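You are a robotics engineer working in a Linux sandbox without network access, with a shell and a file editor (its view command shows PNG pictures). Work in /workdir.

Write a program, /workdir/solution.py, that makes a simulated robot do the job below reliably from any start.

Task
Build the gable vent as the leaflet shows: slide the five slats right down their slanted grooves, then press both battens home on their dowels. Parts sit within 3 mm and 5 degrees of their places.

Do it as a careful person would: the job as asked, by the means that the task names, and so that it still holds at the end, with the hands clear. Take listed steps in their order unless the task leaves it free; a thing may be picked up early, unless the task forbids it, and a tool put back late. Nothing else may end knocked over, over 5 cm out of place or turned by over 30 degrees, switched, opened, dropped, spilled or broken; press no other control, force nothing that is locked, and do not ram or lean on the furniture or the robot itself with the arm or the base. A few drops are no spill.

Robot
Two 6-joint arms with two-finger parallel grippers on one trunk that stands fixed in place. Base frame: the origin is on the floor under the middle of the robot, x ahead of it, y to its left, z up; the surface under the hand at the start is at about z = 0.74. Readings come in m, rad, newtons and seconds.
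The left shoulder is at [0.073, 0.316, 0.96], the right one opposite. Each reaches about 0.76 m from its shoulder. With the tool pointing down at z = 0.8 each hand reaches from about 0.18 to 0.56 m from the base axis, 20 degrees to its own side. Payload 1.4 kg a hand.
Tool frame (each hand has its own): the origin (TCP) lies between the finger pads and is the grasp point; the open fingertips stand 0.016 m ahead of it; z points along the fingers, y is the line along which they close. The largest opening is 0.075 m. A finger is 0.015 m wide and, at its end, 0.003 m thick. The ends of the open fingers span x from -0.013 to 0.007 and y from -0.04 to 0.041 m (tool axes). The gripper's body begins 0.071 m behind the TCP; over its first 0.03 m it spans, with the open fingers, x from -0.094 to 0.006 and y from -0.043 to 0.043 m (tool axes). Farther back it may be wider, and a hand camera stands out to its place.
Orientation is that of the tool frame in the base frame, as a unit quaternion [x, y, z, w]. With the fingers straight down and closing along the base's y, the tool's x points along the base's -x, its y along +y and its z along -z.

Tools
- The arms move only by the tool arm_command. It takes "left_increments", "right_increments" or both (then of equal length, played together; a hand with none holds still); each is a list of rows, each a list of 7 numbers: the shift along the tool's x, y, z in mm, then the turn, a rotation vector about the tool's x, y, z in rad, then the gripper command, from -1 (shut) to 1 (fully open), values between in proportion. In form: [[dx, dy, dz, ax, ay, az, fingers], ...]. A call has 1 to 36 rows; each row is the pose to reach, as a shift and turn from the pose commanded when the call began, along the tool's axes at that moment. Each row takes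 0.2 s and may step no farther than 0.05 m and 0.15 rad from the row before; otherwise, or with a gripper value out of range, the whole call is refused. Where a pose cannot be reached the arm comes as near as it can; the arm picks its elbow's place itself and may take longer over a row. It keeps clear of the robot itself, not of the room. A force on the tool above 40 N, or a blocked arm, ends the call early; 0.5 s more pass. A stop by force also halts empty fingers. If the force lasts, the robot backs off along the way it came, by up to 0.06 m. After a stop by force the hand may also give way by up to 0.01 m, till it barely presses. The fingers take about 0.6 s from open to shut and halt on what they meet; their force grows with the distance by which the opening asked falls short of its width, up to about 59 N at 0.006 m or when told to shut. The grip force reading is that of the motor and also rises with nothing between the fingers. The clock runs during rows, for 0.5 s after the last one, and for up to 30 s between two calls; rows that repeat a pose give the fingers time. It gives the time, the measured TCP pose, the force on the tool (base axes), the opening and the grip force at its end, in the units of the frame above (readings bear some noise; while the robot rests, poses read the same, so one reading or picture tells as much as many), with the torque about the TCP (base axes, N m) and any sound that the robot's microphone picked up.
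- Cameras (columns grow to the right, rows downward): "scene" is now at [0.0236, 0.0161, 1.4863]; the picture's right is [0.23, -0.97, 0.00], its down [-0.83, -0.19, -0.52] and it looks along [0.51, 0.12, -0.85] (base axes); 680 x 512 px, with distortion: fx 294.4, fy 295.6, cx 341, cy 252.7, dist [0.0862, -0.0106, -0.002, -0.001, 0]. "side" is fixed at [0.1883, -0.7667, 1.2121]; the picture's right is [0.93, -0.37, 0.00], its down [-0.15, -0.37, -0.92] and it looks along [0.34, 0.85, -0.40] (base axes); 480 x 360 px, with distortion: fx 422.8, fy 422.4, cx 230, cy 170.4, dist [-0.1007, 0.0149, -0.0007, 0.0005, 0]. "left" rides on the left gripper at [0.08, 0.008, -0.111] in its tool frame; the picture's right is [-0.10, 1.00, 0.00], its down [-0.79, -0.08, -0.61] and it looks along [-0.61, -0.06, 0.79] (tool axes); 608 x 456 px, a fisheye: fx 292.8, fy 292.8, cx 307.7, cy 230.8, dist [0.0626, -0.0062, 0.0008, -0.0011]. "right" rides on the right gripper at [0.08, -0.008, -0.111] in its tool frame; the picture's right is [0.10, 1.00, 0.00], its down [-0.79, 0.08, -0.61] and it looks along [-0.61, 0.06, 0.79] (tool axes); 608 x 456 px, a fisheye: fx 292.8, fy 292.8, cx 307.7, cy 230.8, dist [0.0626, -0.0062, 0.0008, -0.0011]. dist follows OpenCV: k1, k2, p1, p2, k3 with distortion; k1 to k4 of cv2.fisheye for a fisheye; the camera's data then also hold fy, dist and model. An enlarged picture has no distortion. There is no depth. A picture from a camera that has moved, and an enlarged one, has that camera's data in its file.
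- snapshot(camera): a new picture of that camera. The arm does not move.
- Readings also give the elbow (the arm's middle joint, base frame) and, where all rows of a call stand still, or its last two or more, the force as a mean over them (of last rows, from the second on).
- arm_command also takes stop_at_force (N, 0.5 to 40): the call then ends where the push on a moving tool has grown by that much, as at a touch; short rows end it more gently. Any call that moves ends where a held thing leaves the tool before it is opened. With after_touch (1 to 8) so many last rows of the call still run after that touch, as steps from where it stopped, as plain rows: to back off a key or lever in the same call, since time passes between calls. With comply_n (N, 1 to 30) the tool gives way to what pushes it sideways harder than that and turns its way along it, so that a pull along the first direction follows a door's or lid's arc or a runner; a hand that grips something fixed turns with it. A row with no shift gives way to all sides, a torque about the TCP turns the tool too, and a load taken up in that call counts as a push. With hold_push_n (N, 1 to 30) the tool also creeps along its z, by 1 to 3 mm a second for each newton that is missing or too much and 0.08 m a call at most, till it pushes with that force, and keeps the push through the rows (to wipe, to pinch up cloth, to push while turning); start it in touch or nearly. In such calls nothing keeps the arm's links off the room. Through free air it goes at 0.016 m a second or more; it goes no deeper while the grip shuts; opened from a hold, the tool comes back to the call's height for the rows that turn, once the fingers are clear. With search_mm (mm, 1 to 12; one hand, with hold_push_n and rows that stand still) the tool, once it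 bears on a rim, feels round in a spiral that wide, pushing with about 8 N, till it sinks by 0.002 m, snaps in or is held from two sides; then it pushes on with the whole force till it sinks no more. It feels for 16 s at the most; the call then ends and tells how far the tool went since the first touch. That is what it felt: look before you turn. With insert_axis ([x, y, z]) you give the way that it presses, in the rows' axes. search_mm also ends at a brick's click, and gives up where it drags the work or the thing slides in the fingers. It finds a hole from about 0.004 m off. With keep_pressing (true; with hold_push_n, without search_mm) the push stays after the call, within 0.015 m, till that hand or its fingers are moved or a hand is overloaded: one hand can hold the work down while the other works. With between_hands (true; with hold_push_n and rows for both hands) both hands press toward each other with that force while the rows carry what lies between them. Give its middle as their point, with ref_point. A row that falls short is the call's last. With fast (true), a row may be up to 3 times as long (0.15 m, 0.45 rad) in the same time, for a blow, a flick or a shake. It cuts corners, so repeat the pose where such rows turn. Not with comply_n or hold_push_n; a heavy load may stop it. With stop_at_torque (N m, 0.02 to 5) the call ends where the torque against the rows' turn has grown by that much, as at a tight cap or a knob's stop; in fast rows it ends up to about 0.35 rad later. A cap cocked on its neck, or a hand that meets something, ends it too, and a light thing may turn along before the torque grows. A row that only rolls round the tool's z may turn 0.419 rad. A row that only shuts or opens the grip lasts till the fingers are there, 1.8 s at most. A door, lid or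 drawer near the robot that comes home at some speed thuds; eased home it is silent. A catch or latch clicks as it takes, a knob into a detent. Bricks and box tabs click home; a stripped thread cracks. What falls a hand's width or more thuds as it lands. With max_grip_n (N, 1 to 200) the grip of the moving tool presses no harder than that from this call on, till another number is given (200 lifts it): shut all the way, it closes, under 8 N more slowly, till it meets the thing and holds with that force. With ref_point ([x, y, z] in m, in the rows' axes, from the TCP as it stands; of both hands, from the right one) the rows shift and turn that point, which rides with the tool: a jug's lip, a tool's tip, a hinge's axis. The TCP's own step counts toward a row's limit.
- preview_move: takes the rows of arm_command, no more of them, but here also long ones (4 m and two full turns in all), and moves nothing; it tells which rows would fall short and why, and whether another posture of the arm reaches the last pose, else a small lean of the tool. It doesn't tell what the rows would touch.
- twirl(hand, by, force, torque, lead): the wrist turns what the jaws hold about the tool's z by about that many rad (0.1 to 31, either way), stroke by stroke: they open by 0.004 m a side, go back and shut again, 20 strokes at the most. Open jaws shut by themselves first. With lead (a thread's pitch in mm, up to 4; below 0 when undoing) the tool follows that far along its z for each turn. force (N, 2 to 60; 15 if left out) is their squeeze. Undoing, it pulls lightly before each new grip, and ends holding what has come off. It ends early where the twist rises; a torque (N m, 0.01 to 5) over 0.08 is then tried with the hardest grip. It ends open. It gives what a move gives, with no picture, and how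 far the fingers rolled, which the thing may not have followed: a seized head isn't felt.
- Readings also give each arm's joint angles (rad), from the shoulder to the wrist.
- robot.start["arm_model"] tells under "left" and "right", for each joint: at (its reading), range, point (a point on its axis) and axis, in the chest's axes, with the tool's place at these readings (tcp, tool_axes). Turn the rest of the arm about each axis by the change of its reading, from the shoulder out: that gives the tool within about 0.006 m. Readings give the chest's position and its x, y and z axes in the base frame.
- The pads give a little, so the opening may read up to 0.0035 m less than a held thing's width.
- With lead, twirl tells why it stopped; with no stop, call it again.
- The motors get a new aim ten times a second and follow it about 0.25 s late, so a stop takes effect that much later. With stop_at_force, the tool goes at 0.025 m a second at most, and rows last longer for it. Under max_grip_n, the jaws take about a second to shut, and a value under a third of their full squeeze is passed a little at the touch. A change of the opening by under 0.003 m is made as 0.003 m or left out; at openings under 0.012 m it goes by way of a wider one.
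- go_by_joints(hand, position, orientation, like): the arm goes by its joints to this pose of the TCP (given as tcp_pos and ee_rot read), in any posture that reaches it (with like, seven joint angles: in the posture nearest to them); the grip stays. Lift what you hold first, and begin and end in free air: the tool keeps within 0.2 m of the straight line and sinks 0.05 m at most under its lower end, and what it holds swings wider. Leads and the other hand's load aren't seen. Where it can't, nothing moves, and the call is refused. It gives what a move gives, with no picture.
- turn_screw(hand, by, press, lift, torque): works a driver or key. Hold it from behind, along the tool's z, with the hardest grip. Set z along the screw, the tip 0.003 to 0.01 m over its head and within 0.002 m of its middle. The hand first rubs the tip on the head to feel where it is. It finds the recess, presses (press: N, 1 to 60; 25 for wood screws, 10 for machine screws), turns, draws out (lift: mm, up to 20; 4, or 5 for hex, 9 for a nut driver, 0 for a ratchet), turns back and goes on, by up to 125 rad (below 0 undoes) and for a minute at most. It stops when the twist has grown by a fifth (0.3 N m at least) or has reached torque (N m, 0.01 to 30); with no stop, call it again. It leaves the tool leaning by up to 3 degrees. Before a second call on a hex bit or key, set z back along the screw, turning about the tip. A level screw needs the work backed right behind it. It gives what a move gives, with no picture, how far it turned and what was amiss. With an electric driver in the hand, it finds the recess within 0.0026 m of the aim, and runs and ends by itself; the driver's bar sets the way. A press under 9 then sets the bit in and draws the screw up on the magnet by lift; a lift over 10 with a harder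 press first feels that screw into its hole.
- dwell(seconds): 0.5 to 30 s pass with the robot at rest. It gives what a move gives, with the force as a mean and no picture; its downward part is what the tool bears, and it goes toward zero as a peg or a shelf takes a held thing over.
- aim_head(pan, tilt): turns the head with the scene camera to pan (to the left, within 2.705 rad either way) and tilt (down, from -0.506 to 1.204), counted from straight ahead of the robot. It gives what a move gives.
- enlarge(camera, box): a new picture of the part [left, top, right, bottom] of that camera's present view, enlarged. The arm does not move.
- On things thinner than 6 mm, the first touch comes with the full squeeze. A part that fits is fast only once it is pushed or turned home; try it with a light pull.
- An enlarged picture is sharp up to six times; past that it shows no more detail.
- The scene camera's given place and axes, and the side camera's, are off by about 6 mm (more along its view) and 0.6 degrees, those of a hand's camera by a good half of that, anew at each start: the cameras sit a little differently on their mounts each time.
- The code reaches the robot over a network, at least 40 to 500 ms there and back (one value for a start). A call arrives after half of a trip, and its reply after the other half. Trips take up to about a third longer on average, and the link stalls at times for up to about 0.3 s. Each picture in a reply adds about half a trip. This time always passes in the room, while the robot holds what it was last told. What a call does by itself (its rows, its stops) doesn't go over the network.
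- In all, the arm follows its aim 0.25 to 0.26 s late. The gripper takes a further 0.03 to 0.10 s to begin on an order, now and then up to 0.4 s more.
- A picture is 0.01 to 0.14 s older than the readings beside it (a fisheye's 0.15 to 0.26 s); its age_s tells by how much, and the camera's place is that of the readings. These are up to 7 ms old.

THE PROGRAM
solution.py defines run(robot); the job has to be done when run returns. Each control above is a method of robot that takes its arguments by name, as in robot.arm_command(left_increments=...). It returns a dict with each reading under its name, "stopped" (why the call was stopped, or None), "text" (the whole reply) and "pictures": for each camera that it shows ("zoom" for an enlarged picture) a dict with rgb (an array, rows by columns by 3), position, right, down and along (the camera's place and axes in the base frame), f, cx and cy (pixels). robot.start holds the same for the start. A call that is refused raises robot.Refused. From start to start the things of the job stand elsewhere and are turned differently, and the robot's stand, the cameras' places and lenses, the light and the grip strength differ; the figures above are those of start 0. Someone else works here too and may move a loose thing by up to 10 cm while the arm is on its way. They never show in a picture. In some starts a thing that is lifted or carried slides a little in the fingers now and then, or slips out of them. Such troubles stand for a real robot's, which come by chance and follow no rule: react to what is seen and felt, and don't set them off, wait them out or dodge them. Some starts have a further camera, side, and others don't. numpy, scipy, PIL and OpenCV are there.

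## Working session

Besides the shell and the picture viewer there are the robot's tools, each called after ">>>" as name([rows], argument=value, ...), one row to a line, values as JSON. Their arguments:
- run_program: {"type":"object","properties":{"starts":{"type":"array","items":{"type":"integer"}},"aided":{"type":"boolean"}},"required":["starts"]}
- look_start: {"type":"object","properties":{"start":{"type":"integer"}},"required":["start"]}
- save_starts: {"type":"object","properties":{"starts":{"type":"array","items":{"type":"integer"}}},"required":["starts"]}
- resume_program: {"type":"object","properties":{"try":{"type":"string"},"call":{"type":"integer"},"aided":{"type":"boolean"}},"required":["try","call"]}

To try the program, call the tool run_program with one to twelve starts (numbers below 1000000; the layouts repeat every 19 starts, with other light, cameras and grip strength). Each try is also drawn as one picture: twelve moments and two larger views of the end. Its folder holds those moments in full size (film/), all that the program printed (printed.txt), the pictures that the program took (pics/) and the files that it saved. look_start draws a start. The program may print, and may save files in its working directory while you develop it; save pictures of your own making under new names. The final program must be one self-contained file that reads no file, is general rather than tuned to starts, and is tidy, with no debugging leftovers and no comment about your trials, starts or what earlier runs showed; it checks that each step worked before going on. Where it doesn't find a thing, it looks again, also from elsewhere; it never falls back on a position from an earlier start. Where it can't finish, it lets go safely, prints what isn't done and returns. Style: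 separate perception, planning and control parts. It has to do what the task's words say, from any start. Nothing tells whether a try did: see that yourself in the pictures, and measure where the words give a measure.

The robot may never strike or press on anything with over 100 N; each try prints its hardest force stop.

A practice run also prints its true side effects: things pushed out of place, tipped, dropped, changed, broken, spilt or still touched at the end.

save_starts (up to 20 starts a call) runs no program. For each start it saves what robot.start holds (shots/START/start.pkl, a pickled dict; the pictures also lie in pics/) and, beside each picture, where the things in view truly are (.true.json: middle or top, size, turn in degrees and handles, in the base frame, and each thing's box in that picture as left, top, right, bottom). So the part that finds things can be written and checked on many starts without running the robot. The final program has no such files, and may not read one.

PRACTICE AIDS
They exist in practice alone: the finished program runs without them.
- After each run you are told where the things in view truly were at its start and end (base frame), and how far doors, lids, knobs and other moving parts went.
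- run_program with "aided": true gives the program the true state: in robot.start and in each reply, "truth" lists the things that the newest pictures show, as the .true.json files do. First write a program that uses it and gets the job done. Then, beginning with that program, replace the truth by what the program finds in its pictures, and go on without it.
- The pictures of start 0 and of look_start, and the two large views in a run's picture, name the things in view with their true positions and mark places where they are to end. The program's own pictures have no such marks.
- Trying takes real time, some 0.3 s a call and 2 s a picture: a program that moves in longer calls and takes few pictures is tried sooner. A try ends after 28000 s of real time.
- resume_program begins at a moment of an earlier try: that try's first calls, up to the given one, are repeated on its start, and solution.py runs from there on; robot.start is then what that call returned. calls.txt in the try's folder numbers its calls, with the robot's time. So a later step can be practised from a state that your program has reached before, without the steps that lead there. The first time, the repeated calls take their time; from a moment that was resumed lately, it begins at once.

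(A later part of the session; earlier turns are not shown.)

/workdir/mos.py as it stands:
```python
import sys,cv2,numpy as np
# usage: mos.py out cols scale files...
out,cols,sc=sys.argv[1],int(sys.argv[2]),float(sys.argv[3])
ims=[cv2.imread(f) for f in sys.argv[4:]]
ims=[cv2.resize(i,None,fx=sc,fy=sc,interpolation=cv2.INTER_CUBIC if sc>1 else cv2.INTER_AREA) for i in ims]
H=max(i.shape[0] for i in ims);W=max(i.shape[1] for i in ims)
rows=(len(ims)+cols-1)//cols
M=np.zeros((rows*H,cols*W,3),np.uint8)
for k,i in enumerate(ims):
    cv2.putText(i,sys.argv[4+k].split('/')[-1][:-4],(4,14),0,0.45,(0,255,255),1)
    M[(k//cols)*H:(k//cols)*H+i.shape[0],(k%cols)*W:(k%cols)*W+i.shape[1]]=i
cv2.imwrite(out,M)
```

```bash
cd /workdir; R=$(ls -d runs/* | tail -1); echo $R; grep -v "slat \[0.[45][0-4]\|slat \[0.48" $R/out.txt; ls $R $R/pics | tr '\n' ' '
```

```text
runs/014_start6
#0 lens [ 4.7  1.6 -6.2 -0.1 -0.1 -0.1]
#1 lens [ 3.  -0.7  1.8  0.1  0.   0. ]
#8 find frame@(423,4,804|79.8) 0.948 [0.95 0.89 0.53 0.55 0.61 0.57 0.49 0.5 0.38 0.37]
#8 find rack@(541,329,787|-85.4) 0.956 [0.96 0.56 0.57 0.75 0.53]
#8 find batten0@(507,-285,748|-86.0) 0.951 [0.95 0.95 0.6 0.56 0.64]
#8 find batten1@(469,-216,748|86.7) 0.947 [0.95 0.6 0.64 0.7 0.55]
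#8 front 0.226 [frame@(424,8,804|79.9) rack@(541,330,787|-85.4) batten0@(507,-285,748|-86.0) batten1@(469,-216,748|86.8)]
#8    truth vent frame [0.425, 0.009, 0.779] 80 0
#8    truth cedar batten [0.471, -0.215, 0.748] -93 0
#8    truth cedar batten [0.509, -0.283, 0.748] 94 0
#8    truth slat rack [0.541, 0.332, 0.757] -85 0
#10 look l[ 0.3 -0.9 -2.7  2.4 -0.5 -0.2] frame:0.97(141) rack:0.92(74) batten0:0.93(46) batten1:0.93(45)
#12 look l[ 1.3 -1.2 -1.6  0.6  0.3 -0.2] frame:0.93(52) rack:0.92(161)
#13 lean 19 3.14
#16 look l[ 0.5 -3.2  2.  -0.2 -0.2 -0.1] rack:0.93(111) frame:0.95(42)
#18 look l[ 0.  -0.5 -0.2 -0.1 -0.1  0.1] rack:0.92(111) frame:0.91(29)
#23 err [ 0.3 -8.8  6.9  0.9  0.  -0. ]
#24 open gap 42.2 [-0.5  0.4 -1.4] (646,338,809|94.3)
#24    truth cedar slat [0.596, 0.336, 0.787] -85 0
#24    truth cedar slat [0.651, 0.341, 0.787] -85 0
#24    truth slat rack [0.541, 0.332, 0.757] -85 0
#26 closed gap 14.6 [ 0.6  0.3  1.4] (649,338,817|94.6)
#26    truth cedar slat [0.596, 0.336, 0.787] -85 0
#26    truth cedar slat [0.651, 0.341, 0.787] -85 2
#26    truth slat rack [0.541, 0.332, 0.757] -85 0
#28 up gap 12.9 [ 2.1 -0.5 -1.8] (645,337,820|94.4)
#28    truth cedar slat [0.596, 0.336, 0.787] -85 0
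#28    truth cedar slat [0.649, 0.341, 0.788] -85 6
#28    truth slat rack [0.541, 0.332, 0.757] -85 0
#30 up gap 12.6 [ 2.5  0.5 -2.8] (644,337,827|94.5)
#30    truth cedar slat [0.595, 0.339, 0.787] -85 0
#30    truth cedar slat [0.647, 0.342, 0.794] -84 7
#30    truth slat rack [0.54, 0.334, 0.757] -85 0
#32 up gap 12.6 [ 2.5  0.8 -2.7] (641,336,839|94.4)
#32    truth cedar slat [0.592, 0.344, 0.787] -83 0
#32    truth cedar slat [0.644, 0.345, 0.806] -82 14
#32    truth slat rack [0.538, 0.338, 0.757] -83 0
#34 tight gap 11.2 [ 3.7  0.  -0.1] (640,336,842|94.4)
#34    truth cedar slat [0.591, 0.344, 0.789] -83 1
#34    truth cedar slat [0.643, 0.344, 0.809] -82 14
#34    truth slat rack [0.537, 0.337, 0.758] -83 1
#36 out gap 8.8 [ 2.2  1.1 -0.7] (613,335,883|94.6)
#36    truth cedar slat [0.465, 0.33, 0.801] -83 15
#36    truth cedar slat [0.572, 0.343, 0.823] -83 14
#36    truth cedar slat [0.622, 0.343, 0.851] -81 21
#36    truth slat rack [0.526, 0.337, 0.783] -83 11
runs/014_start6: calls.txt film film.png look010.jpg look012.jpg look016.jpg look018.jpg out.txt pics printed.txt solution.py  runs/014_start6/pics: 000_left.json 000_left.png 000_right.json 000_right.png 000_scene.json 000_scene.png 000_side.json 000_side.png 005_scene.json 005_scene.png 006_zoom.json 006_zoom.png 007_zoom.json 007_zoom.png 008_zoom.json 008_zoom.png 009_zoom.json 009_zoom.png 012_left.json 012_left.png 014_left.json 014_left.png 020_left.json 020_left.png 022_left.json 022_left.png 030_zoom.json 030_zoom.png 032_zoom.json 032_zoom.png 035_zoom.json 035_zoom.png 037_zoom.json 037_zoom.png 039_zoom.json 039_zoom.png 042_zoom.json 042_zoom.png 044_zoom.json 044_zoom.png 
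```

```bash
cd /workdir; R=runs/014_start6; python3 mos.py v/a.png 3 0.9 $R/pics/0{30,32,37,39,42,44}_zoom.png; cat $R/calls.txt | cut -c1-150 | sed -n 20,45p
```

```text
20 41.4 s arm_command
21 42.7 s arm_command
22 44.0 s arm_command
23 45.4 s arm_command
24 45.6 s enlarge
25 49.4 s arm_command
26 49.6 s enlarge
27 51.5 s arm_command
28 51.7 s enlarge
29 53.5 s arm_command
30 53.8 s enlarge
31 55.6 s arm_command
32 55.8 s enlarge
33 57.9 s arm_command
34 58.0 s enlarge
35 60.5 s arm_command
36 60.7 s enlarge
```

View /workdir/v/a.png

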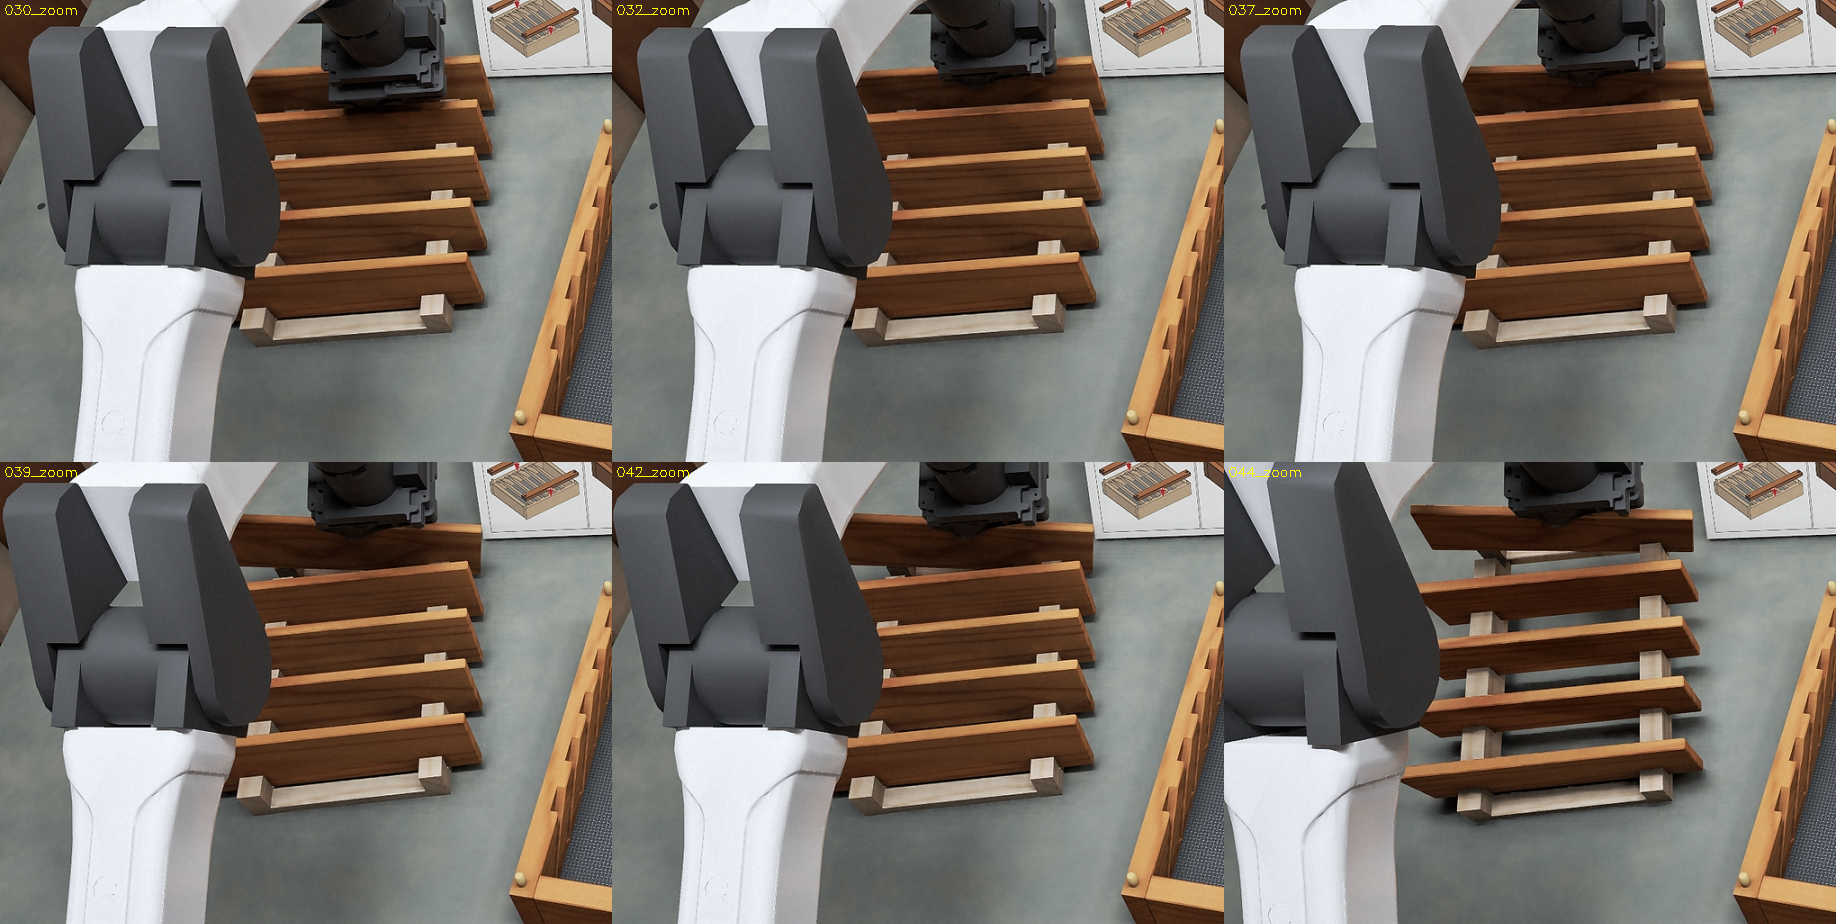

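```bash
cd /workdir; wc -l src/*.py; cat build.sh; cat src/a_geom.py src/b_parts.py
```

```text
   80 src/a_geom.py
  188 src/b_parts.py
  384 src/c_vision.py
  105 src/d_kin.py
  150 src/e_arm.py
   37 src/exp1.py
   53 src/exp2.py
   18 src/exp3.py
   30 src/exp4.py
    9 src/exp5.py
   28 src/exp6.py
   26 src/exp7.py
   30 src/exp8.py
   45 src/exp_common.py
  158 src/f_bench.py
  122 src/g_plan.py
   42 src/kin.py
   47 src/zdev.py
 1552 total
#!/bin/bash
# build.sh [extra file]: development build;  build.sh final: clean build
cd /workdir
if [ "$1" = final ]; then python3 final.py; else cat src/[a-z]_*.py src/zdev.py $1 > solution.py; fi
python3 -m py_compile solution.py
"""Builds the gable vent: five slats into their slanted grooves, two battens onto their dowels."""
import functools
import itertools

import cv2
import numpy as np
from scipy.spatial import ConvexHull
from scipy.spatial.transform import Rotation

# =============================================================================
# Geometry helpers. A pose is a 4 x 4 matrix; lengths are metres.
# =============================================================================

MM = 1e-3
DEG = np.pi / 180


def pose(rotation=None, position=(0, 0, 0)):
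    result = np.eye(4)
    if rotation is not None:
        result[:3, :3] = rotation
    result[:3, 3] = position
    return result


def shift(x=0.0, y=0.0, z=0.0):
    return pose(None, (x, y, z))


def turn(axis, angle):
    """One pose, or a stack of them for an array of angles."""
    c, s = np.cos(angle), np.sin(angle)
    i, j = {'x': (1, 2), 'y': (2, 0), 'z': (0, 1)}[axis]
    result = np.zeros(np.shape(angle) + (4, 4)) + np.eye(4)
    result[..., i, i], result[..., i, j], result[..., j, i], result[..., j, j] = c, -s, s, c
    return result


def flat(x, y, z, yaw):
    return shift(x, y, z) @ turn('z', yaw)


def inverse(t):
    return pose(t[:3, :3].T, -t[:3, :3].T @ t[:3, 3])


def apply(t, points):
    return np.asarray(points) @ t[:3, :3].T + t[:3, 3]


def from_vector(v):
    """Pose from [shift, rotation vector]."""
    return pose(cv2.Rodrigues(np.array(v[3:], float))[0], v[:3])


def to_vector(t):
    return np.r_[t[:3, 3], Rotation.from_matrix(t[:3, :3]).as_rotvec()]


def blend(a, b, share):
    return a @ from_vector(to_vector(inverse(a) @ b) * share)


def apart(a, b):
    """Distance and angle between two poses."""
    v = to_vector(inverse(a) @ b)
    return np.linalg.norm(v[:3]), np.linalg.norm(v[3:])


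def yaw_of(t):
    return np.arctan2(t[1, 0], t[0, 0])


def wrap(angle, period=2 * np.pi):
    return (angle + period / 2) % period - period / 2


def unit(v):
    return v / np.maximum(np.linalg.norm(v, axis=-1, keepdims=True), 1e-12)


# =============================================================================
# The kit's parts and the robot's own shape
# =============================================================================

BENCH_Z = 0.74
# Frame axes: origin in the middle of its top, x along the slats, grooves falling toward +y.
FRAME_SIZE = np.array([254.0, 305.0, 63.5]) * MM
FRAME_TOP = BENCH_Z + FRAME_SIZE[2]
WALL = 19 * MM
GROOVE_DEPTH, GROOVE_PITCH, GROOVES = 7 * MM, 46 * MM, 5
DOWEL_X, DOWEL_Y, DOWEL_HEIGHT, HOLE_RADIUS = 120 * MM, 141.7 * MM, 14.5 * MM, 4.6 * MM
SLAT_SIZE = np.array([228.0, 9.5, 70.0]) * MM
BATTEN_SIZE = np.array([32.0, 305.0, 16.0]) * MM
RACK_PITCH, RACK_SLAT_Z, RACK_SLOT_DEPTH = 55 * MM, BENCH_Z + 47 * MM, 22 * MM
AXES = np.eye(3)


def slat_seat(groove):
    """A seated slat in the frame's axes: its z points up the groove."""
    return shift(0, -83.3 * MM + groove * GROOVE_PITCH, -29.6 * MM) @ turn('x', 45 * DEG)


def batten_seat(stile):
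    return shift(stile * DOWEL_X, 0, BATTEN_SIZE[2] / 2)


def rack_slot(slot):
    return shift(y=(slot - 2) * RACK_PITCH)


def box_corners(low, high):
    return np.array(list(itertools.product(*zip(low, high))))


class Solid:
    """A convex piece of matter, for tests of sight lines and of clearance."""

    def __init__(self, corners):
        self.corners = np.asarray(corners, float)
        planes = np.unique(np.round(ConvexHull(self.corners).equations, 6), axis=0)
        self.normals, self.offsets = planes[:, :3], planes[:, 3]
        self.rim = np.vstack([self.corners, [(a + b) / 2 for a, b in itertools.combinations(self.corners, 2)]])

    def skin(self, spacing):
        """Points all over the surface."""
        points = []
        for a, b, c in self.corners[ConvexHull(self.corners).simplices]:
            a, b, c = min(itertools.permutations((a, b, c)), key=lambda t: -np.linalg.norm(t[1] - t[2]))
            u, v = np.meshgrid(*(np.linspace(0, 1, int(np.linalg.norm(end - a) / spacing) + 2) for end in (b, c)))
            inside = u + v < 1.001
            points.append(a + np.outer(u[inside], b - a) + np.outer(v[inside], c - a))
        return np.unique(np.round(np.vstack(points), 4), axis=0)

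    def distance(self, points):
        """Never more than the true distance; below 0 inside."""
        return (points @ self.normals.T + self.offsets).max(-1)

    def hides(self, eye, points, margin):
        """Whether the solid, grown by margin, stands between the eye and each point."""
        start = self.normals @ eye + self.offsets - margin
        if start.max() < 0:
            return np.zeros(len(points), bool)
        slope = (points - eye) @ self.normals.T
        slope[np.abs(slope) < 1e-12] = 1e-12
        crossing = -start / slope
        enters = np.where(slope < 0, crossing, 0).max(1)
        leaves = np.where(slope > 0, crossing, 1).min(1)
        return np.maximum(enters, 0) < np.minimum(leaves, 1)


class Shape:
    """Points along a part's edges, each with the two faces that meet there, and the part's solids."""

    def __init__(self, spacing=3 * MM):
        self.spacing = spacing
        self.solids = []
        self.edges = 0
        self.samples = np.zeros((0, 15))

    def add_edge(self, a, b, face1, face2, bevel=0.0, trust=1.0):
        a, b = np.array(a, float), np.array(b, float)
        length = np.linalg.norm(b - a)
        count = max(2, int(length / self.spacing) - 1)
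        end = min(3 * MM / length, 0.35)
        points = a + np.linspace(end, 1 - end, count)[:, None] * (b - a)
        common = np.r_[(b - a) / length, unit(np.array(face1, float)), unit(np.array(face2, float)),
                       bevel, trust, self.edges]
        self.samples = np.vstack([self.samples, np.c_[points, np.tile(common, (count, 1))]])
        self.edges += 1

    def add_box(self, size, bevel):
        half = np.asarray(size) / 2
        for along in range(3):
            i, j = (along + 1) % 3, (along + 2) % 3
            for si, sj in itertools.product((-1, 1), repeat=2):
                middle = si * half[i] * AXES[i] + sj * half[j] * AXES[j]
                self.add_edge(middle - half[along] * AXES[along], middle + half[along] * AXES[along],
                              si * AXES[i], sj * AXES[j], bevel)
        self.solids.append(Solid(box_corners(-half, half)))
        return self


def frame_shape():
    shape = Shape()
    (wide, long, _), high = FRAME_SIZE / 2, FRAME_SIZE[2]
    inner, rail, back, mesh = wide - WALL, long - WALL, wide - WALL + GROOVE_DEPTH, -59.6 * MM
    x, y, z = AXES
    for s in (-1, 1):
        shape.add_edge((s * wide, -long, 0), (s * wide, long, 0), z, s * x)
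        shape.add_edge((s * wide, -long, -high), (s * wide, long, -high), s * x, -z, trust=0.4)
        shape.add_edge((s * inner, -rail, mesh), (s * inner, rail, mesh), -s * x, -z, trust=0.4)
        shape.add_edge((-inner, s * long, 0), (inner, s * long, 0), z, s * y, 1 * MM)
        shape.add_edge((-inner, s * rail, 0), (inner, s * rail, 0), z, -s * y, 1 * MM)
        shape.add_edge((-wide, s * long, -high), (wide, s * long, -high), s * y, -z, trust=0.4)
        shape.add_edge((-inner, s * rail, mesh), (inner, s * rail, mesh), -s * y, -z, trust=0.4)
        for t in (-1, 1):
            shape.add_edge((s * wide, t * long, 0), (s * wide, t * long, -high), s * x, t * y)
            shape.add_edge((s * inner, t * long, 0), (s * wide, t * long, 0), z, t * y)
        land = -rail
        for groove in range(GROOVES):
            near, lip = np.array([-125.6, -104.0]) * MM + groove * GROOVE_PITCH
            shape.add_edge((s * inner, land, 0), (s * inner, near, 0), z, -s * x, 1 * MM)
            shape.add_edge((s * back, near, 0), (s * back, lip, 0), z, -s * x)
            shape.add_edge((s * inner, lip, 0), (s * back, lip, 0), z, -y - z)
            shape.add_edge((s * inner, lip + 5.5 * MM, -7 * MM), (s * inner, lip + 48 * MM, -49.5 * MM),
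                           -s * x, -y - z, trust=0.4)
            land = lip
        shape.add_edge((s * inner, land, 0), (s * inner, rail, 0), z, -s * x, 1 * MM)
        shape.solids.append(Solid(box_corners((s * inner, -long, -high), (s * wide, long, 0))))
        shape.solids.append(Solid(box_corners((-inner, s * rail, -high), (inner, s * long, 0))))
    return shape


def batten_shape():
    shape, top = Shape().add_box(BATTEN_SIZE, 1.2 * MM), BATTEN_SIZE[2] / 2
    for end in (-1, 1):
        for outward in turn('z', np.arange(6) * 60 * DEG)[:, :3, 0]:
            rim, along = (0, end * DOWEL_Y, top) + HOLE_RADIUS * outward, np.cross(AXES[2], outward) * 2 * MM
            shape.add_edge(rim - along, rim + along, AXES[2], -outward, trust=0.4)
    return shape


def rack_shape():
    """The pale rack only hides things; it is found by the slats that stand in it."""
    shape, foot = Shape(), BENCH_Z - RACK_SLAT_Z
    for s in (-1, 1):
        shape.solids.append(Solid(box_corners((s * 64 * MM, -135 * MM, foot), (s * 85 * MM, 135 * MM, foot + 34 * MM))))
    return shape


def finger_shape():
    """The outline of the fully open fingers, as the hand's own camera sees it."""
    shape = Shape(spacing=1 * MM)
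    for s in (-1, 1):
        tip, kink, knuckle, toe, heel = np.array([(7.2, 39.3, 17.6), (7.9, 44.3, -13.9), (8.4, 55.7, -42.5),
                                                  (-2.9, 37.5, 18.6), (-42.3, 38.0, -35.0)]) * (1, s, 1) * MM
        shape.add_edge(tip, kink, (1, 0, 0), (0, s, 0))
        shape.add_edge(kink, knuckle, (1, 0, 0), (0, s, 0))
        shape.add_edge(toe, heel, (0, -s, 0), (-0.83, 0, 0.56))
    return shape


@functools.lru_cache(None)
def gripper_solids(opening):
    """Body, wrist, camera and fingers in the tool's axes."""
    solids = [Solid(box_corners((-95, -45, -112), (8, 45, -71)) * MM),
              Solid(box_corners((-78, -34, -200), (-10, 34, -112)) * MM),
              Solid(box_corners((-10, -20, -165), (100, 20, -113)) * MM),
              Solid(box_corners((-70, -opening / MM / 2, -71), (8, opening / MM / 2, -55)) * MM)]
    sections = ((17, -5, 3), (-14, -28, 7), (-45, -51, 20), (-71, -70, 22))
    for s in (-1, 1):
        for pair in zip(sections, sections[1:]):
            solids.append(Solid([(x * MM, s * (opening / 2 + y * MM), z * MM) for z, heel, thick in pair
                                 for x in (heel, 8) for y in (0, thick)]))
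    return solids


FRAME = frame_shape()
SLAT = Shape().add_box(SLAT_SIZE, 1.2 * MM)
BATTEN = batten_shape()
RACK = rack_shape()
FINGERS = finger_shape()
# Upper arm, forearm and wrist, each in the axes of the joint that carries it.
LINKS = (Solid(box_corners((-45, -50, -40), (45, 50, 300)) * MM),
         Solid(np.vstack([box_corners((-45, -50, -40), (45, 50, 100)), box_corners((210, -35, 25), (280, 35, 95))]) * MM),
         Solid(box_corners((-40, -40, -110), (40, 40, 30)) * MM))
STAND_FRONT, STAND_TOP = 0.17, 0.91
```

```bash
cd /workdir; cat src/c_vision.py
```

```text
# =============================================================================
# Perception: fitting the parts' edges to pictures
# =============================================================================

DIRECTIONS = 16


class Estimate:
    """A pose with its uncertainty: spreads of shift and turn along its own axes, 0 where it is known.
    It may ride on another estimate, its base; `local` is then given in the axes of that one."""

    def __init__(self, local, spread=(0,) * 6, base=None):
        self.base, self.local = base, local.copy()
        self.loosen(spread)

    @property
    def pose(self):
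        return self.local if self.base is None else self.base.pose @ self.local

    def loosen(self, spread):
        self.prior, self.spread = self.local.copy(), np.array(spread, float)
        self.free, self.doubt = np.flatnonzero(self.spread), self.spread
        return self

    def attach(self, base):
        """Rides on another base from now on, without moving."""
        self.local, self.base = self.pose if base is None else inverse(base.pose) @ self.pose, base
        return self.loosen(self.spread)

    def rides_on(self, other):
        return self is other or (self.base is not None and self.base.rides_on(other))

    def deviation(self):
        return to_vector(inverse(self.prior) @ self.local)[self.free] / self.spread[self.free]

    def nudge(self, steps):
        vector = np.zeros(6)
        vector[self.free] = steps * self.spread[self.free]
        self.local = self.local @ from_vector(vector)

    def motion(self, points):
        """How points that ride on this pose move for one spread of each free direction: N x 3 x free."""
        place = self.pose
        axes, arms = place[:3, :3].T, points - place[:3, 3]
        columns = [np.broadcast_to(axes[i], points.shape) if i < 3 else np.cross(axes[i - 3], arms) for i in self.free]
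        return np.stack(columns, -1) * self.spread[self.free]


def spreads(distance, angle):
    return (distance,) * 3 + (angle,) * 3


def on_bench(distance, angle):
    return distance, distance, 0, 0, 0, angle


class Body(Estimate):
    def __init__(self, shape, local, spread=(0,) * 6, base=None):
        super().__init__(local, spread, base)
        self.shape = shape


def smoothstep(value, low, high):
    return np.clip((value - low) / (high - low), 0, 1)


def woodiness(rgb):
    """0 to 1 for each pixel: warmer than the picture's greys, or burnt out."""
    red, blue = rgb[..., 0], rgb[..., 2]
    warmth = (red - blue) / (red + blue + 12)
    lit = warmth[(red + blue > 120) & (red < 250)]
    neutral = np.clip(np.percentile(lit, 15), -0.2, 0.2) if lit.size > 500 else 0.0
    return np.maximum(smoothstep(warmth - neutral, 0.10, 0.26), smoothstep(red, 246, 253))


def darkness(rgb):
    return 1 - smoothstep(rgb.max(-1), 70, 130)


def reported_place(data):
    return pose(Rotation.from_matrix(np.c_[data['right'], data['down'], data['along']]).as_matrix(), data['position'])


class Picture:
    """One picture with its lens. `screens` are (estimate, solid) pairs of the robot that may block the view."""

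    def __init__(self, data, camera, screens=(), matter=woodiness):
        self.camera, self.screens = camera, list(screens)
        self.focal = np.array([data['f'], data.get('fy', data['f'])])
        self.centre = np.array([data['cx'], data['cy']])
        self.model, self.dist = data.get('model'), data.get('dist')
        self.rgb = cv2.GaussianBlur(np.asarray(data['rgb'], np.float32), (0, 0), 0.6)
        self.size = np.array(self.rgb.shape[1::-1])
        self.planes = np.dstack([self.rgb, matter(self.rgb)])
        self._maps = {}

    def project(self, points):
        """Pixels of points given in the camera's axes."""
        x, y, z = np.moveaxis(points, -1, 0)
        if self.model == 'fisheye':
            radius = np.maximum(np.hypot(x, y), 1e-9)
            angle = np.minimum(np.arctan2(radius, z), 1.5)
            scale = angle * np.polyval([*self.dist[3::-1], 1], angle ** 2) / radius
            return np.stack([x * scale, y * scale], -1) * self.focal + self.centre
        x, y = x / np.maximum(z, 1e-3), y / np.maximum(z, 1e-3)
        if self.model is not None:
            k1, k2, p1, p2, k3 = self.dist
            r2 = np.minimum(x * x + y * y, 4.0)
            scale = 1 + r2 * (k1 + r2 * (k2 + r2 * k3))
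            x, y = (x * scale + 2 * p1 * x * y + p2 * (r2 + 2 * x * x),
                    y * scale + p1 * (r2 + 2 * y * y) + 2 * p2 * x * y)
        return np.stack([x, y], -1) * self.focal + self.centre

    def pixels(self, points):
        return self.project(apply(inverse(self.camera.pose), points))

    def shows(self, pixels, border=5):
        inside = np.all((pixels > border) & (pixels < self.size - 1 - border), -1)
        if self.model == 'fisheye':
            inside &= np.linalg.norm(pixels - self.centre, axis=-1) < 1.1 * self.focal[0]
        return inside

    def sample(self, pixels):
        pixels = pixels.astype(np.float32)
        return cv2.remap(self.planes, pixels[..., 0], pixels[..., 1], cv2.INTER_LINEAR, borderMode=cv2.BORDER_REPLICATE)

    def edge_maps(self, blur):
        """For each direction, how well a wooden edge that faces that way is seen within about `blur` pixels."""
        if 0 not in self._maps:
            self._maps[0] = direction_maps(self.planes)
        if blur not in self._maps:
            self._maps[blur] = widened(self._maps[0], blur)
        return self._maps[blur]


def edge_strength(inner, outer, further_in, further_out):
    """0 to 1: a step in colour with wood on its inner side and something else, or darker wood, outside."""
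    step = outer[..., :3] - inner[..., :3]
    contrast = np.sqrt((step ** 2).sum(-1)) / ((inner[..., 0] + outer[..., 0]) / 2 + 50)
    toward_brighter_wood = further_out[..., 3] * (step[..., 0] > 0)
    return contrast ** 2 / (contrast ** 2 + 0.16 ** 2) * (0.1 + 0.9 * further_in[..., 3]) * (1 - 0.45 * toward_brighter_wood)


def direction_maps(planes):
    """For each direction, the strength of straight edges that face that way, at half the size."""
    small = cv2.resize(planes, None, fx=0.5, fy=0.5, interpolation=cv2.INTER_AREA)

    def moved(image, angle, across, along=0.0):
        offset = turn('z', angle)[:2, :2] @ (across, along)
        return cv2.warpAffine(image, np.c_[np.eye(2), -offset], small.shape[1::-1], borderMode=cv2.BORDER_REPLICATE)

    maps = []
    for angle in np.arange(DIRECTIONS) * 2 * np.pi / DIRECTIONS:
        inner, outer = moved(small, angle, -1), moved(small, angle, 1)
        strength = edge_strength(inner, outer, inner, outer)
        maps.append(np.minimum(np.minimum(moved(strength, angle, 0, -2), moved(strength, angle, 0, 2)), strength))
    return np.array(maps)


def widened(maps, blur):
    reach = 2 * int(blur / 4) + 1
    disc = cv2.getStructuringElement(cv2.MORPH_ELLIPSE, (reach, reach))
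    return np.array([cv2.GaussianBlur(cv2.dilate(layer, disc), (0, 0), blur / 3) for layer in maps])


def direction_index(vectors):
    return np.round(np.arctan2(vectors[:, 1], vectors[:, 0]) / (2 * np.pi) * DIRECTIONS).astype(int) % DIRECTIONS


class Outline:
    """The edges of one body that one picture should show."""

    def __init__(self, picture, body, bodies):
        self.picture, self.body = picture, body
        eye = picture.camera.pose[:3, 3]
        samples = body.shape.samples
        points = apply(body.pose, samples[:, :3])
        tangent, face1, face2 = (samples[:, i:i + 3] @ body.pose[:3, :3].T for i in (3, 6, 9))
        sight = unit(points - eye)
        facing1, facing2 = -(face1 * sight).sum(1), -(face2 * sight).sum(1)
        crease = (facing1 > 0.04) & (facing2 > 0.04)
        lighter = np.maximum(face1[:, 2], 0) - np.maximum(face2[:, 2], 0)
        keep = np.where(crease, np.abs(lighter) > 0.4, np.maximum(facing1, facing2) > 0.04)
        # On a bevel the edge is seen at the outer border of a silhouette and near the dark border of a crease.
        on_face2 = np.where(crease, np.where(lighter > 0, 0.75, 0.25), (facing1 > facing2) == (facing1 + facing2 > 0))
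        on_face2 = on_face2[:, None]
        points = points - samples[:, 12:13] * (on_face2 * face1 + (1 - on_face2) * face2)
        outward = np.where(crease[:, None], (face2 - face1) * np.sign(lighter)[:, None], face1 + face2)
        pixels = picture.pixels(points)
        keep &= picture.shows(pixels) & ((points - eye) @ picture.camera.pose[:3, 2] > 0.02)
        keep &= np.abs((tangent * sight).sum(1)) < 0.97
        index = np.flatnonzero(keep)
        blockers = [(b.pose, s, -1.5 * MM if b is body else -0.3 * MM) for b in bodies for s in b.shape.solids]
        blockers += [(e.pose, s, 2 * MM) for e, s in picture.screens]
        for place, solid, margin in blockers if len(index) else ():
            back = inverse(place)
            index = index[~solid.hides(apply(back, eye), apply(back, points[index]), margin)]
        self.points, self.pixels = points[index], pixels[index]
        # Points of one edge share their errors, so a long edge counts for less than its length.
        edge = samples[index, 14].astype(int)
        self.trust = samples[index, 13] / np.sqrt(np.bincount(edge)[edge])
        self.lens = np.stack([picture.pixels(self.points + 0.1 * MM * axis) - self.pixels for axis in AXES], -1) / (0.1 * MM)
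        self.along = unit(np.einsum('nij,nj->ni', self.lens, tangent[index]))
        self.across = self.along[:, ::-1] * (1, -1)
        self.across *= np.where(np.einsum('ni,nij,nj->n', self.across, self.lens, outward[index]) < 0, -1, 1)[:, None]

    def flow(self, estimate):
        """Pixels moved for one spread of each free direction of an estimate: N x 2 x free."""
        sign = int(self.body.rides_on(estimate)) - int(self.picture.camera.rides_on(estimate))
        return sign * self.lens @ estimate.motion(self.points)

    def measure(self, reach):
        """Finds the nearest good edge across each point: sets its `offset` in pixels and its `strength`."""
        steps = np.arange(-2 * reach - 5, 2 * reach + 6) / 2
        line = self.pixels[:, None] + steps[None, :, None] * self.across[:, None]
        profile = sum(self.picture.sample(line + side * self.along[:, None]) for side in (-1.5, 0, 1.5)) / 3
        strength = edge_strength(profile[:, 2:-6], profile[:, 6:-2], profile[:, :-8], profile[:, 8:])
        slope = np.linalg.norm(profile[:, 6:-2, :3] - profile[:, 2:-6, :3], axis=-1)
        before, at, after = slope[:, :-2], slope[:, 1:-1], slope[:, 2:]
        steps, strength = steps[5:-5], strength[:, 1:-1] * ((at >= before) & (at > after))
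        best = np.argmax(strength * np.sqrt(at) * np.exp(-0.5 * (steps / (0.7 * reach)) ** 2), 1)
        pick = np.arange(len(best)), best
        curve = np.minimum(before[pick] - 2 * at[pick] + after[pick], -1e-6)
        self.offset = steps[best] + np.clip(0.25 * (before[pick] - after[pick]) / curve, -0.25, 0.25)
        self.strength = strength[pick]
        return self

    def agreement(self):
        return smoothstep(self.strength, 0.08, 0.4) * np.exp(-0.5 * (self.offset / 1.2) ** 2)


class Scene:
    """Pictures and bodies whose poses are estimated together."""

    def __init__(self, pictures, bodies):
        self.pictures, self.bodies = list(pictures), list(bodies)

    def outlines(self, bodies=None, pictures=None):
        found = [Outline(picture, body, self.bodies) for picture in pictures or self.pictures
                 for body in bodies or self.bodies if len(body.shape.samples)]
        return [outline for outline in found if len(outline.points)]

    def support(self, bodies=None, pictures=None):
        """The share of the expected edges that the pictures bear out, and how much was expected."""
        outlines = [outline.measure(2) for outline in self.outlines(bodies, pictures)]
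        expected = sum(outline.trust.sum() for outline in outlines)
        return sum(outline.trust @ outline.agreement() for outline in outlines) / max(expected, 1), expected

    def refine(self, estimates, bodies=None, pictures=None, reaches=(5, 4, 3, 2, 2)):
        """Robust least squares on the distances between expected and seen edges."""
        estimates = [estimate for estimate in estimates if len(estimate.free)]
        bounds = np.cumsum([0] + [len(estimate.free) for estimate in estimates])
        for reach in reaches:
            outlines = [outline.measure(reach) for outline in self.outlines(bodies, pictures)]
            if not outlines or not estimates:
                return
            slopes = np.vstack([np.hstack([np.einsum('ni,nij->nj', o.across, o.flow(e)) for e in estimates])
                                for o in outlines])
            offsets = np.concatenate([o.offset for o in outlines])
            weights = 4 * np.concatenate([o.strength * o.trust for o in outlines])
            deviation = np.concatenate([estimate.deviation() for estimate in estimates])
            step = np.zeros(bounds[-1])
            for scale in (0.6 * reach, 0.4 * reach, 0.3 * reach):
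                weighted = slopes.T * (weights / (1 + ((offsets - slopes @ step) / scale) ** 2))
                information = weighted @ slopes + np.eye(len(step))
                step = np.linalg.solve(information, weighted @ offsets - deviation)
            covariance = np.linalg.inv(information)
            for estimate, low, high in zip(estimates, bounds, bounds[1:]):
                estimate.nudge(step[low:high])
                estimate.doubt = np.zeros(6)
                estimate.doubt[estimate.free] = np.sqrt(np.diag(covariance))[low:high] * estimate.spread[estimate.free]

    def search(self, estimate, bodies=None, pictures=None):
        """Seeks one estimate within its whole spread with a swarm of guesses, then refines the best of them."""
        random = np.random.default_rng(0)
        outlines = self.outlines(bodies, pictures)
        if not outlines:
            return
        thin = max(1, sum(len(o.points) for o in outlines) // 250)
        pieces = [(o.picture, o.pixels[::thin], o.flow(estimate)[::thin], o.trust[::thin], direction_index(o.across[::thin]))
                  for o in outlines]
        total = sum(piece[3].sum() for piece in pieces)
        deviation = estimate.deviation()

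        def merit(guesses, blur):
            result = -0.003 * ((guesses + deviation) ** 2).sum(1)
            for picture, pixels, flow, trust, direction in pieces:
                maps = picture.edge_maps(blur)
                moved = (pixels.ravel() + guesses @ flow.reshape(-1, flow.shape[2]).T).reshape(len(guesses), -1, 2)
                cells = np.clip((moved / 2 + 0.25).astype(int), 0, np.array(maps.shape[:0:-1]) - 1)
                result = result + maps[direction, cells[..., 1], cells[..., 0]] @ trust / total
            return result

        flows = np.vstack([piece[2].reshape(-1, len(deviation)) for piece in pieces])
        metric = 2 * flows.T @ flows / len(flows)
        guesses = np.vstack([np.zeros(len(deviation)), random.normal(size=(3000, len(deviation))) * 1.2 - deviation])
        for blur, kept in ((12, 80), (12, 60), (6, 50), (6, 40), (6, 30), (3, 20), (3, 12), (3, 4)):
            ranked = guesses[np.argsort(-merit(guesses, blur))[:400]]
            leaders = distinct(ranked, metric, blur / 2 if kept > 4 else 3, kept)
            scatter = np.linalg.cholesky(np.linalg.inv(metric / (blur / 3) ** 2 + 2 * np.eye(len(metric))))
            offspring = np.repeat(leaders, 1600 // len(leaders), 0)
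            guesses = np.vstack([leaders, offspring + random.normal(size=offspring.shape) @ scatter.T])
        start, results = estimate.local, []
        for leader in leaders:
            estimate.local = start
            estimate.nudge(leader)
            self.refine([estimate], bodies, pictures, reaches=(6, 4, 2))
            results.append((self.support(bodies, pictures)[0] - 0.003 * (estimate.deviation() ** 2).sum(), estimate.local))
        estimate.local = max(results, key=lambda result: result[0])[1]


def distinct(ranked, metric, distance, count):
    """The first `count` of the ranked vectors that lie at least `distance` apart."""
    kept = []
    while len(ranked) and len(kept) < count:
        kept.append(ranked[0])
        gaps = ranked - ranked[0]
        ranked = ranked[np.einsum('ni,ij,nj->n', gaps, metric, gaps) > distance ** 2]
    return np.array(kept)



class PlanView:
    """The edges that pictures show in one level plane, as seen from straight above."""

    CELL = 2.5 * MM

    def __init__(self, pictures, height, low, high, known):
        self.low = np.array(low)
        xs, ys = (np.arange(a - self.CELL / 4, b, self.CELL / 2) for a, b in zip(low, high))
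        grid = np.stack(np.meshgrid(xs[:len(xs) // 2 * 2], ys[:len(ys) // 2 * 2], [height]), -1)[:, :, 0]
        best, seen = 0.0, False
        for picture in pictures:
            pixels = picture.pixels(grid)
            visible = picture.shows(pixels[::2, ::2]) & ~self._explained(picture, pixels[::2, ::2], known)
            best = np.maximum(best, direction_maps(picture.sample(pixels)) * visible)
            seen = seen | visible
        self.maps = widened(np.maximum(best, 0.15 * ~seen).astype(np.float32), 5)

    @staticmethod
    def _explained(picture, pixels, known):
        """Where the picture shows bodies that are known already."""
        covered = np.zeros(picture.size[::-1], np.uint8)
        for body in known:
            for solid in body.shape.solids:
                hull = picture.pixels(apply(body.pose, solid.rim))
                cv2.fillConvexPoly(covered, cv2.convexHull(np.clip(hull, -9999, 9999).astype(np.int32)), 1)
        pixels = pixels.astype(np.float32)
        return cv2.remap(cv2.dilate(covered, np.ones((3, 3))), pixels[..., 0], pixels[..., 1], cv2.INTER_NEAREST) > 0

    def matches(self, points, outward, count):
        """The best (x, y, yaw) for an outline that looks much the same after half a turn."""
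        pad = int(np.hypot(*np.abs(points).max(0)) / self.CELL) + 2
        padded = np.pad(self.maps, ((0, 0), (pad, pad), (pad, pad)))
        rows, columns = self.maps.shape[1:]
        yaws = np.arange(0, 180, 3) * DEG
        scores = np.zeros((len(yaws), (rows + 1) // 2, (columns + 1) // 2), np.float32)
        for score, rotation in zip(scores, turn('z', yaws)[:, :2, :2]):
            cells = np.round(points @ rotation.T / self.CELL).astype(int) + pad
            for (column, row), direction in zip(cells, direction_index(outward @ rotation.T)):
                score += padded[direction, row:row + rows:2, column:column + columns:2]
        found = []
        for _ in range(count):
            k, row, column = np.unravel_index(np.argmax(scores), scores.shape)
            found.append((*(self.low + 2 * self.CELL * np.array([column, row])), yaws[k]))
            scores[np.abs(wrap(yaws - yaws[k], np.pi)) < 10 * DEG, max(row - 3, 0):row + 4, max(column - 3, 0):column + 4] = 0
        return found


def top_outline(root, bodies):
    """The topmost level edges of bodies: their middle as a level pose, and their points and outward directions."""
    level = flat(*root.pose[:3, 3], yaw_of(root.pose))
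    rows = []
    for body in bodies:
        place, samples = inverse(level) @ body.pose, body.shape.samples
        face1, face2 = (samples[:, i:i + 3] @ place[:3, :3].T for i in (6, 9))
        outward = np.where(face1[:, 2:] > 0.9, face2, face1)
        rows.append(np.c_[apply(place, samples[:, :3]), outward[:, :2]][np.maximum(face1[:, 2], face2[:, 2]) > 0.9])
    rows = np.vstack(rows)
    rows = rows[np.abs(rows[:, 2] - np.percentile(rows[:, 2], 50, method='lower')) < 4 * MM]
    middle = (rows[:, :3].min(0) + rows[:, :3].max(0)) / 2
    rows = rows[np.linspace(0, len(rows) - 1, 90).astype(int)]
    return level @ shift(*middle), rows[:, :2] - middle[:2], rows[:, 3:]
```

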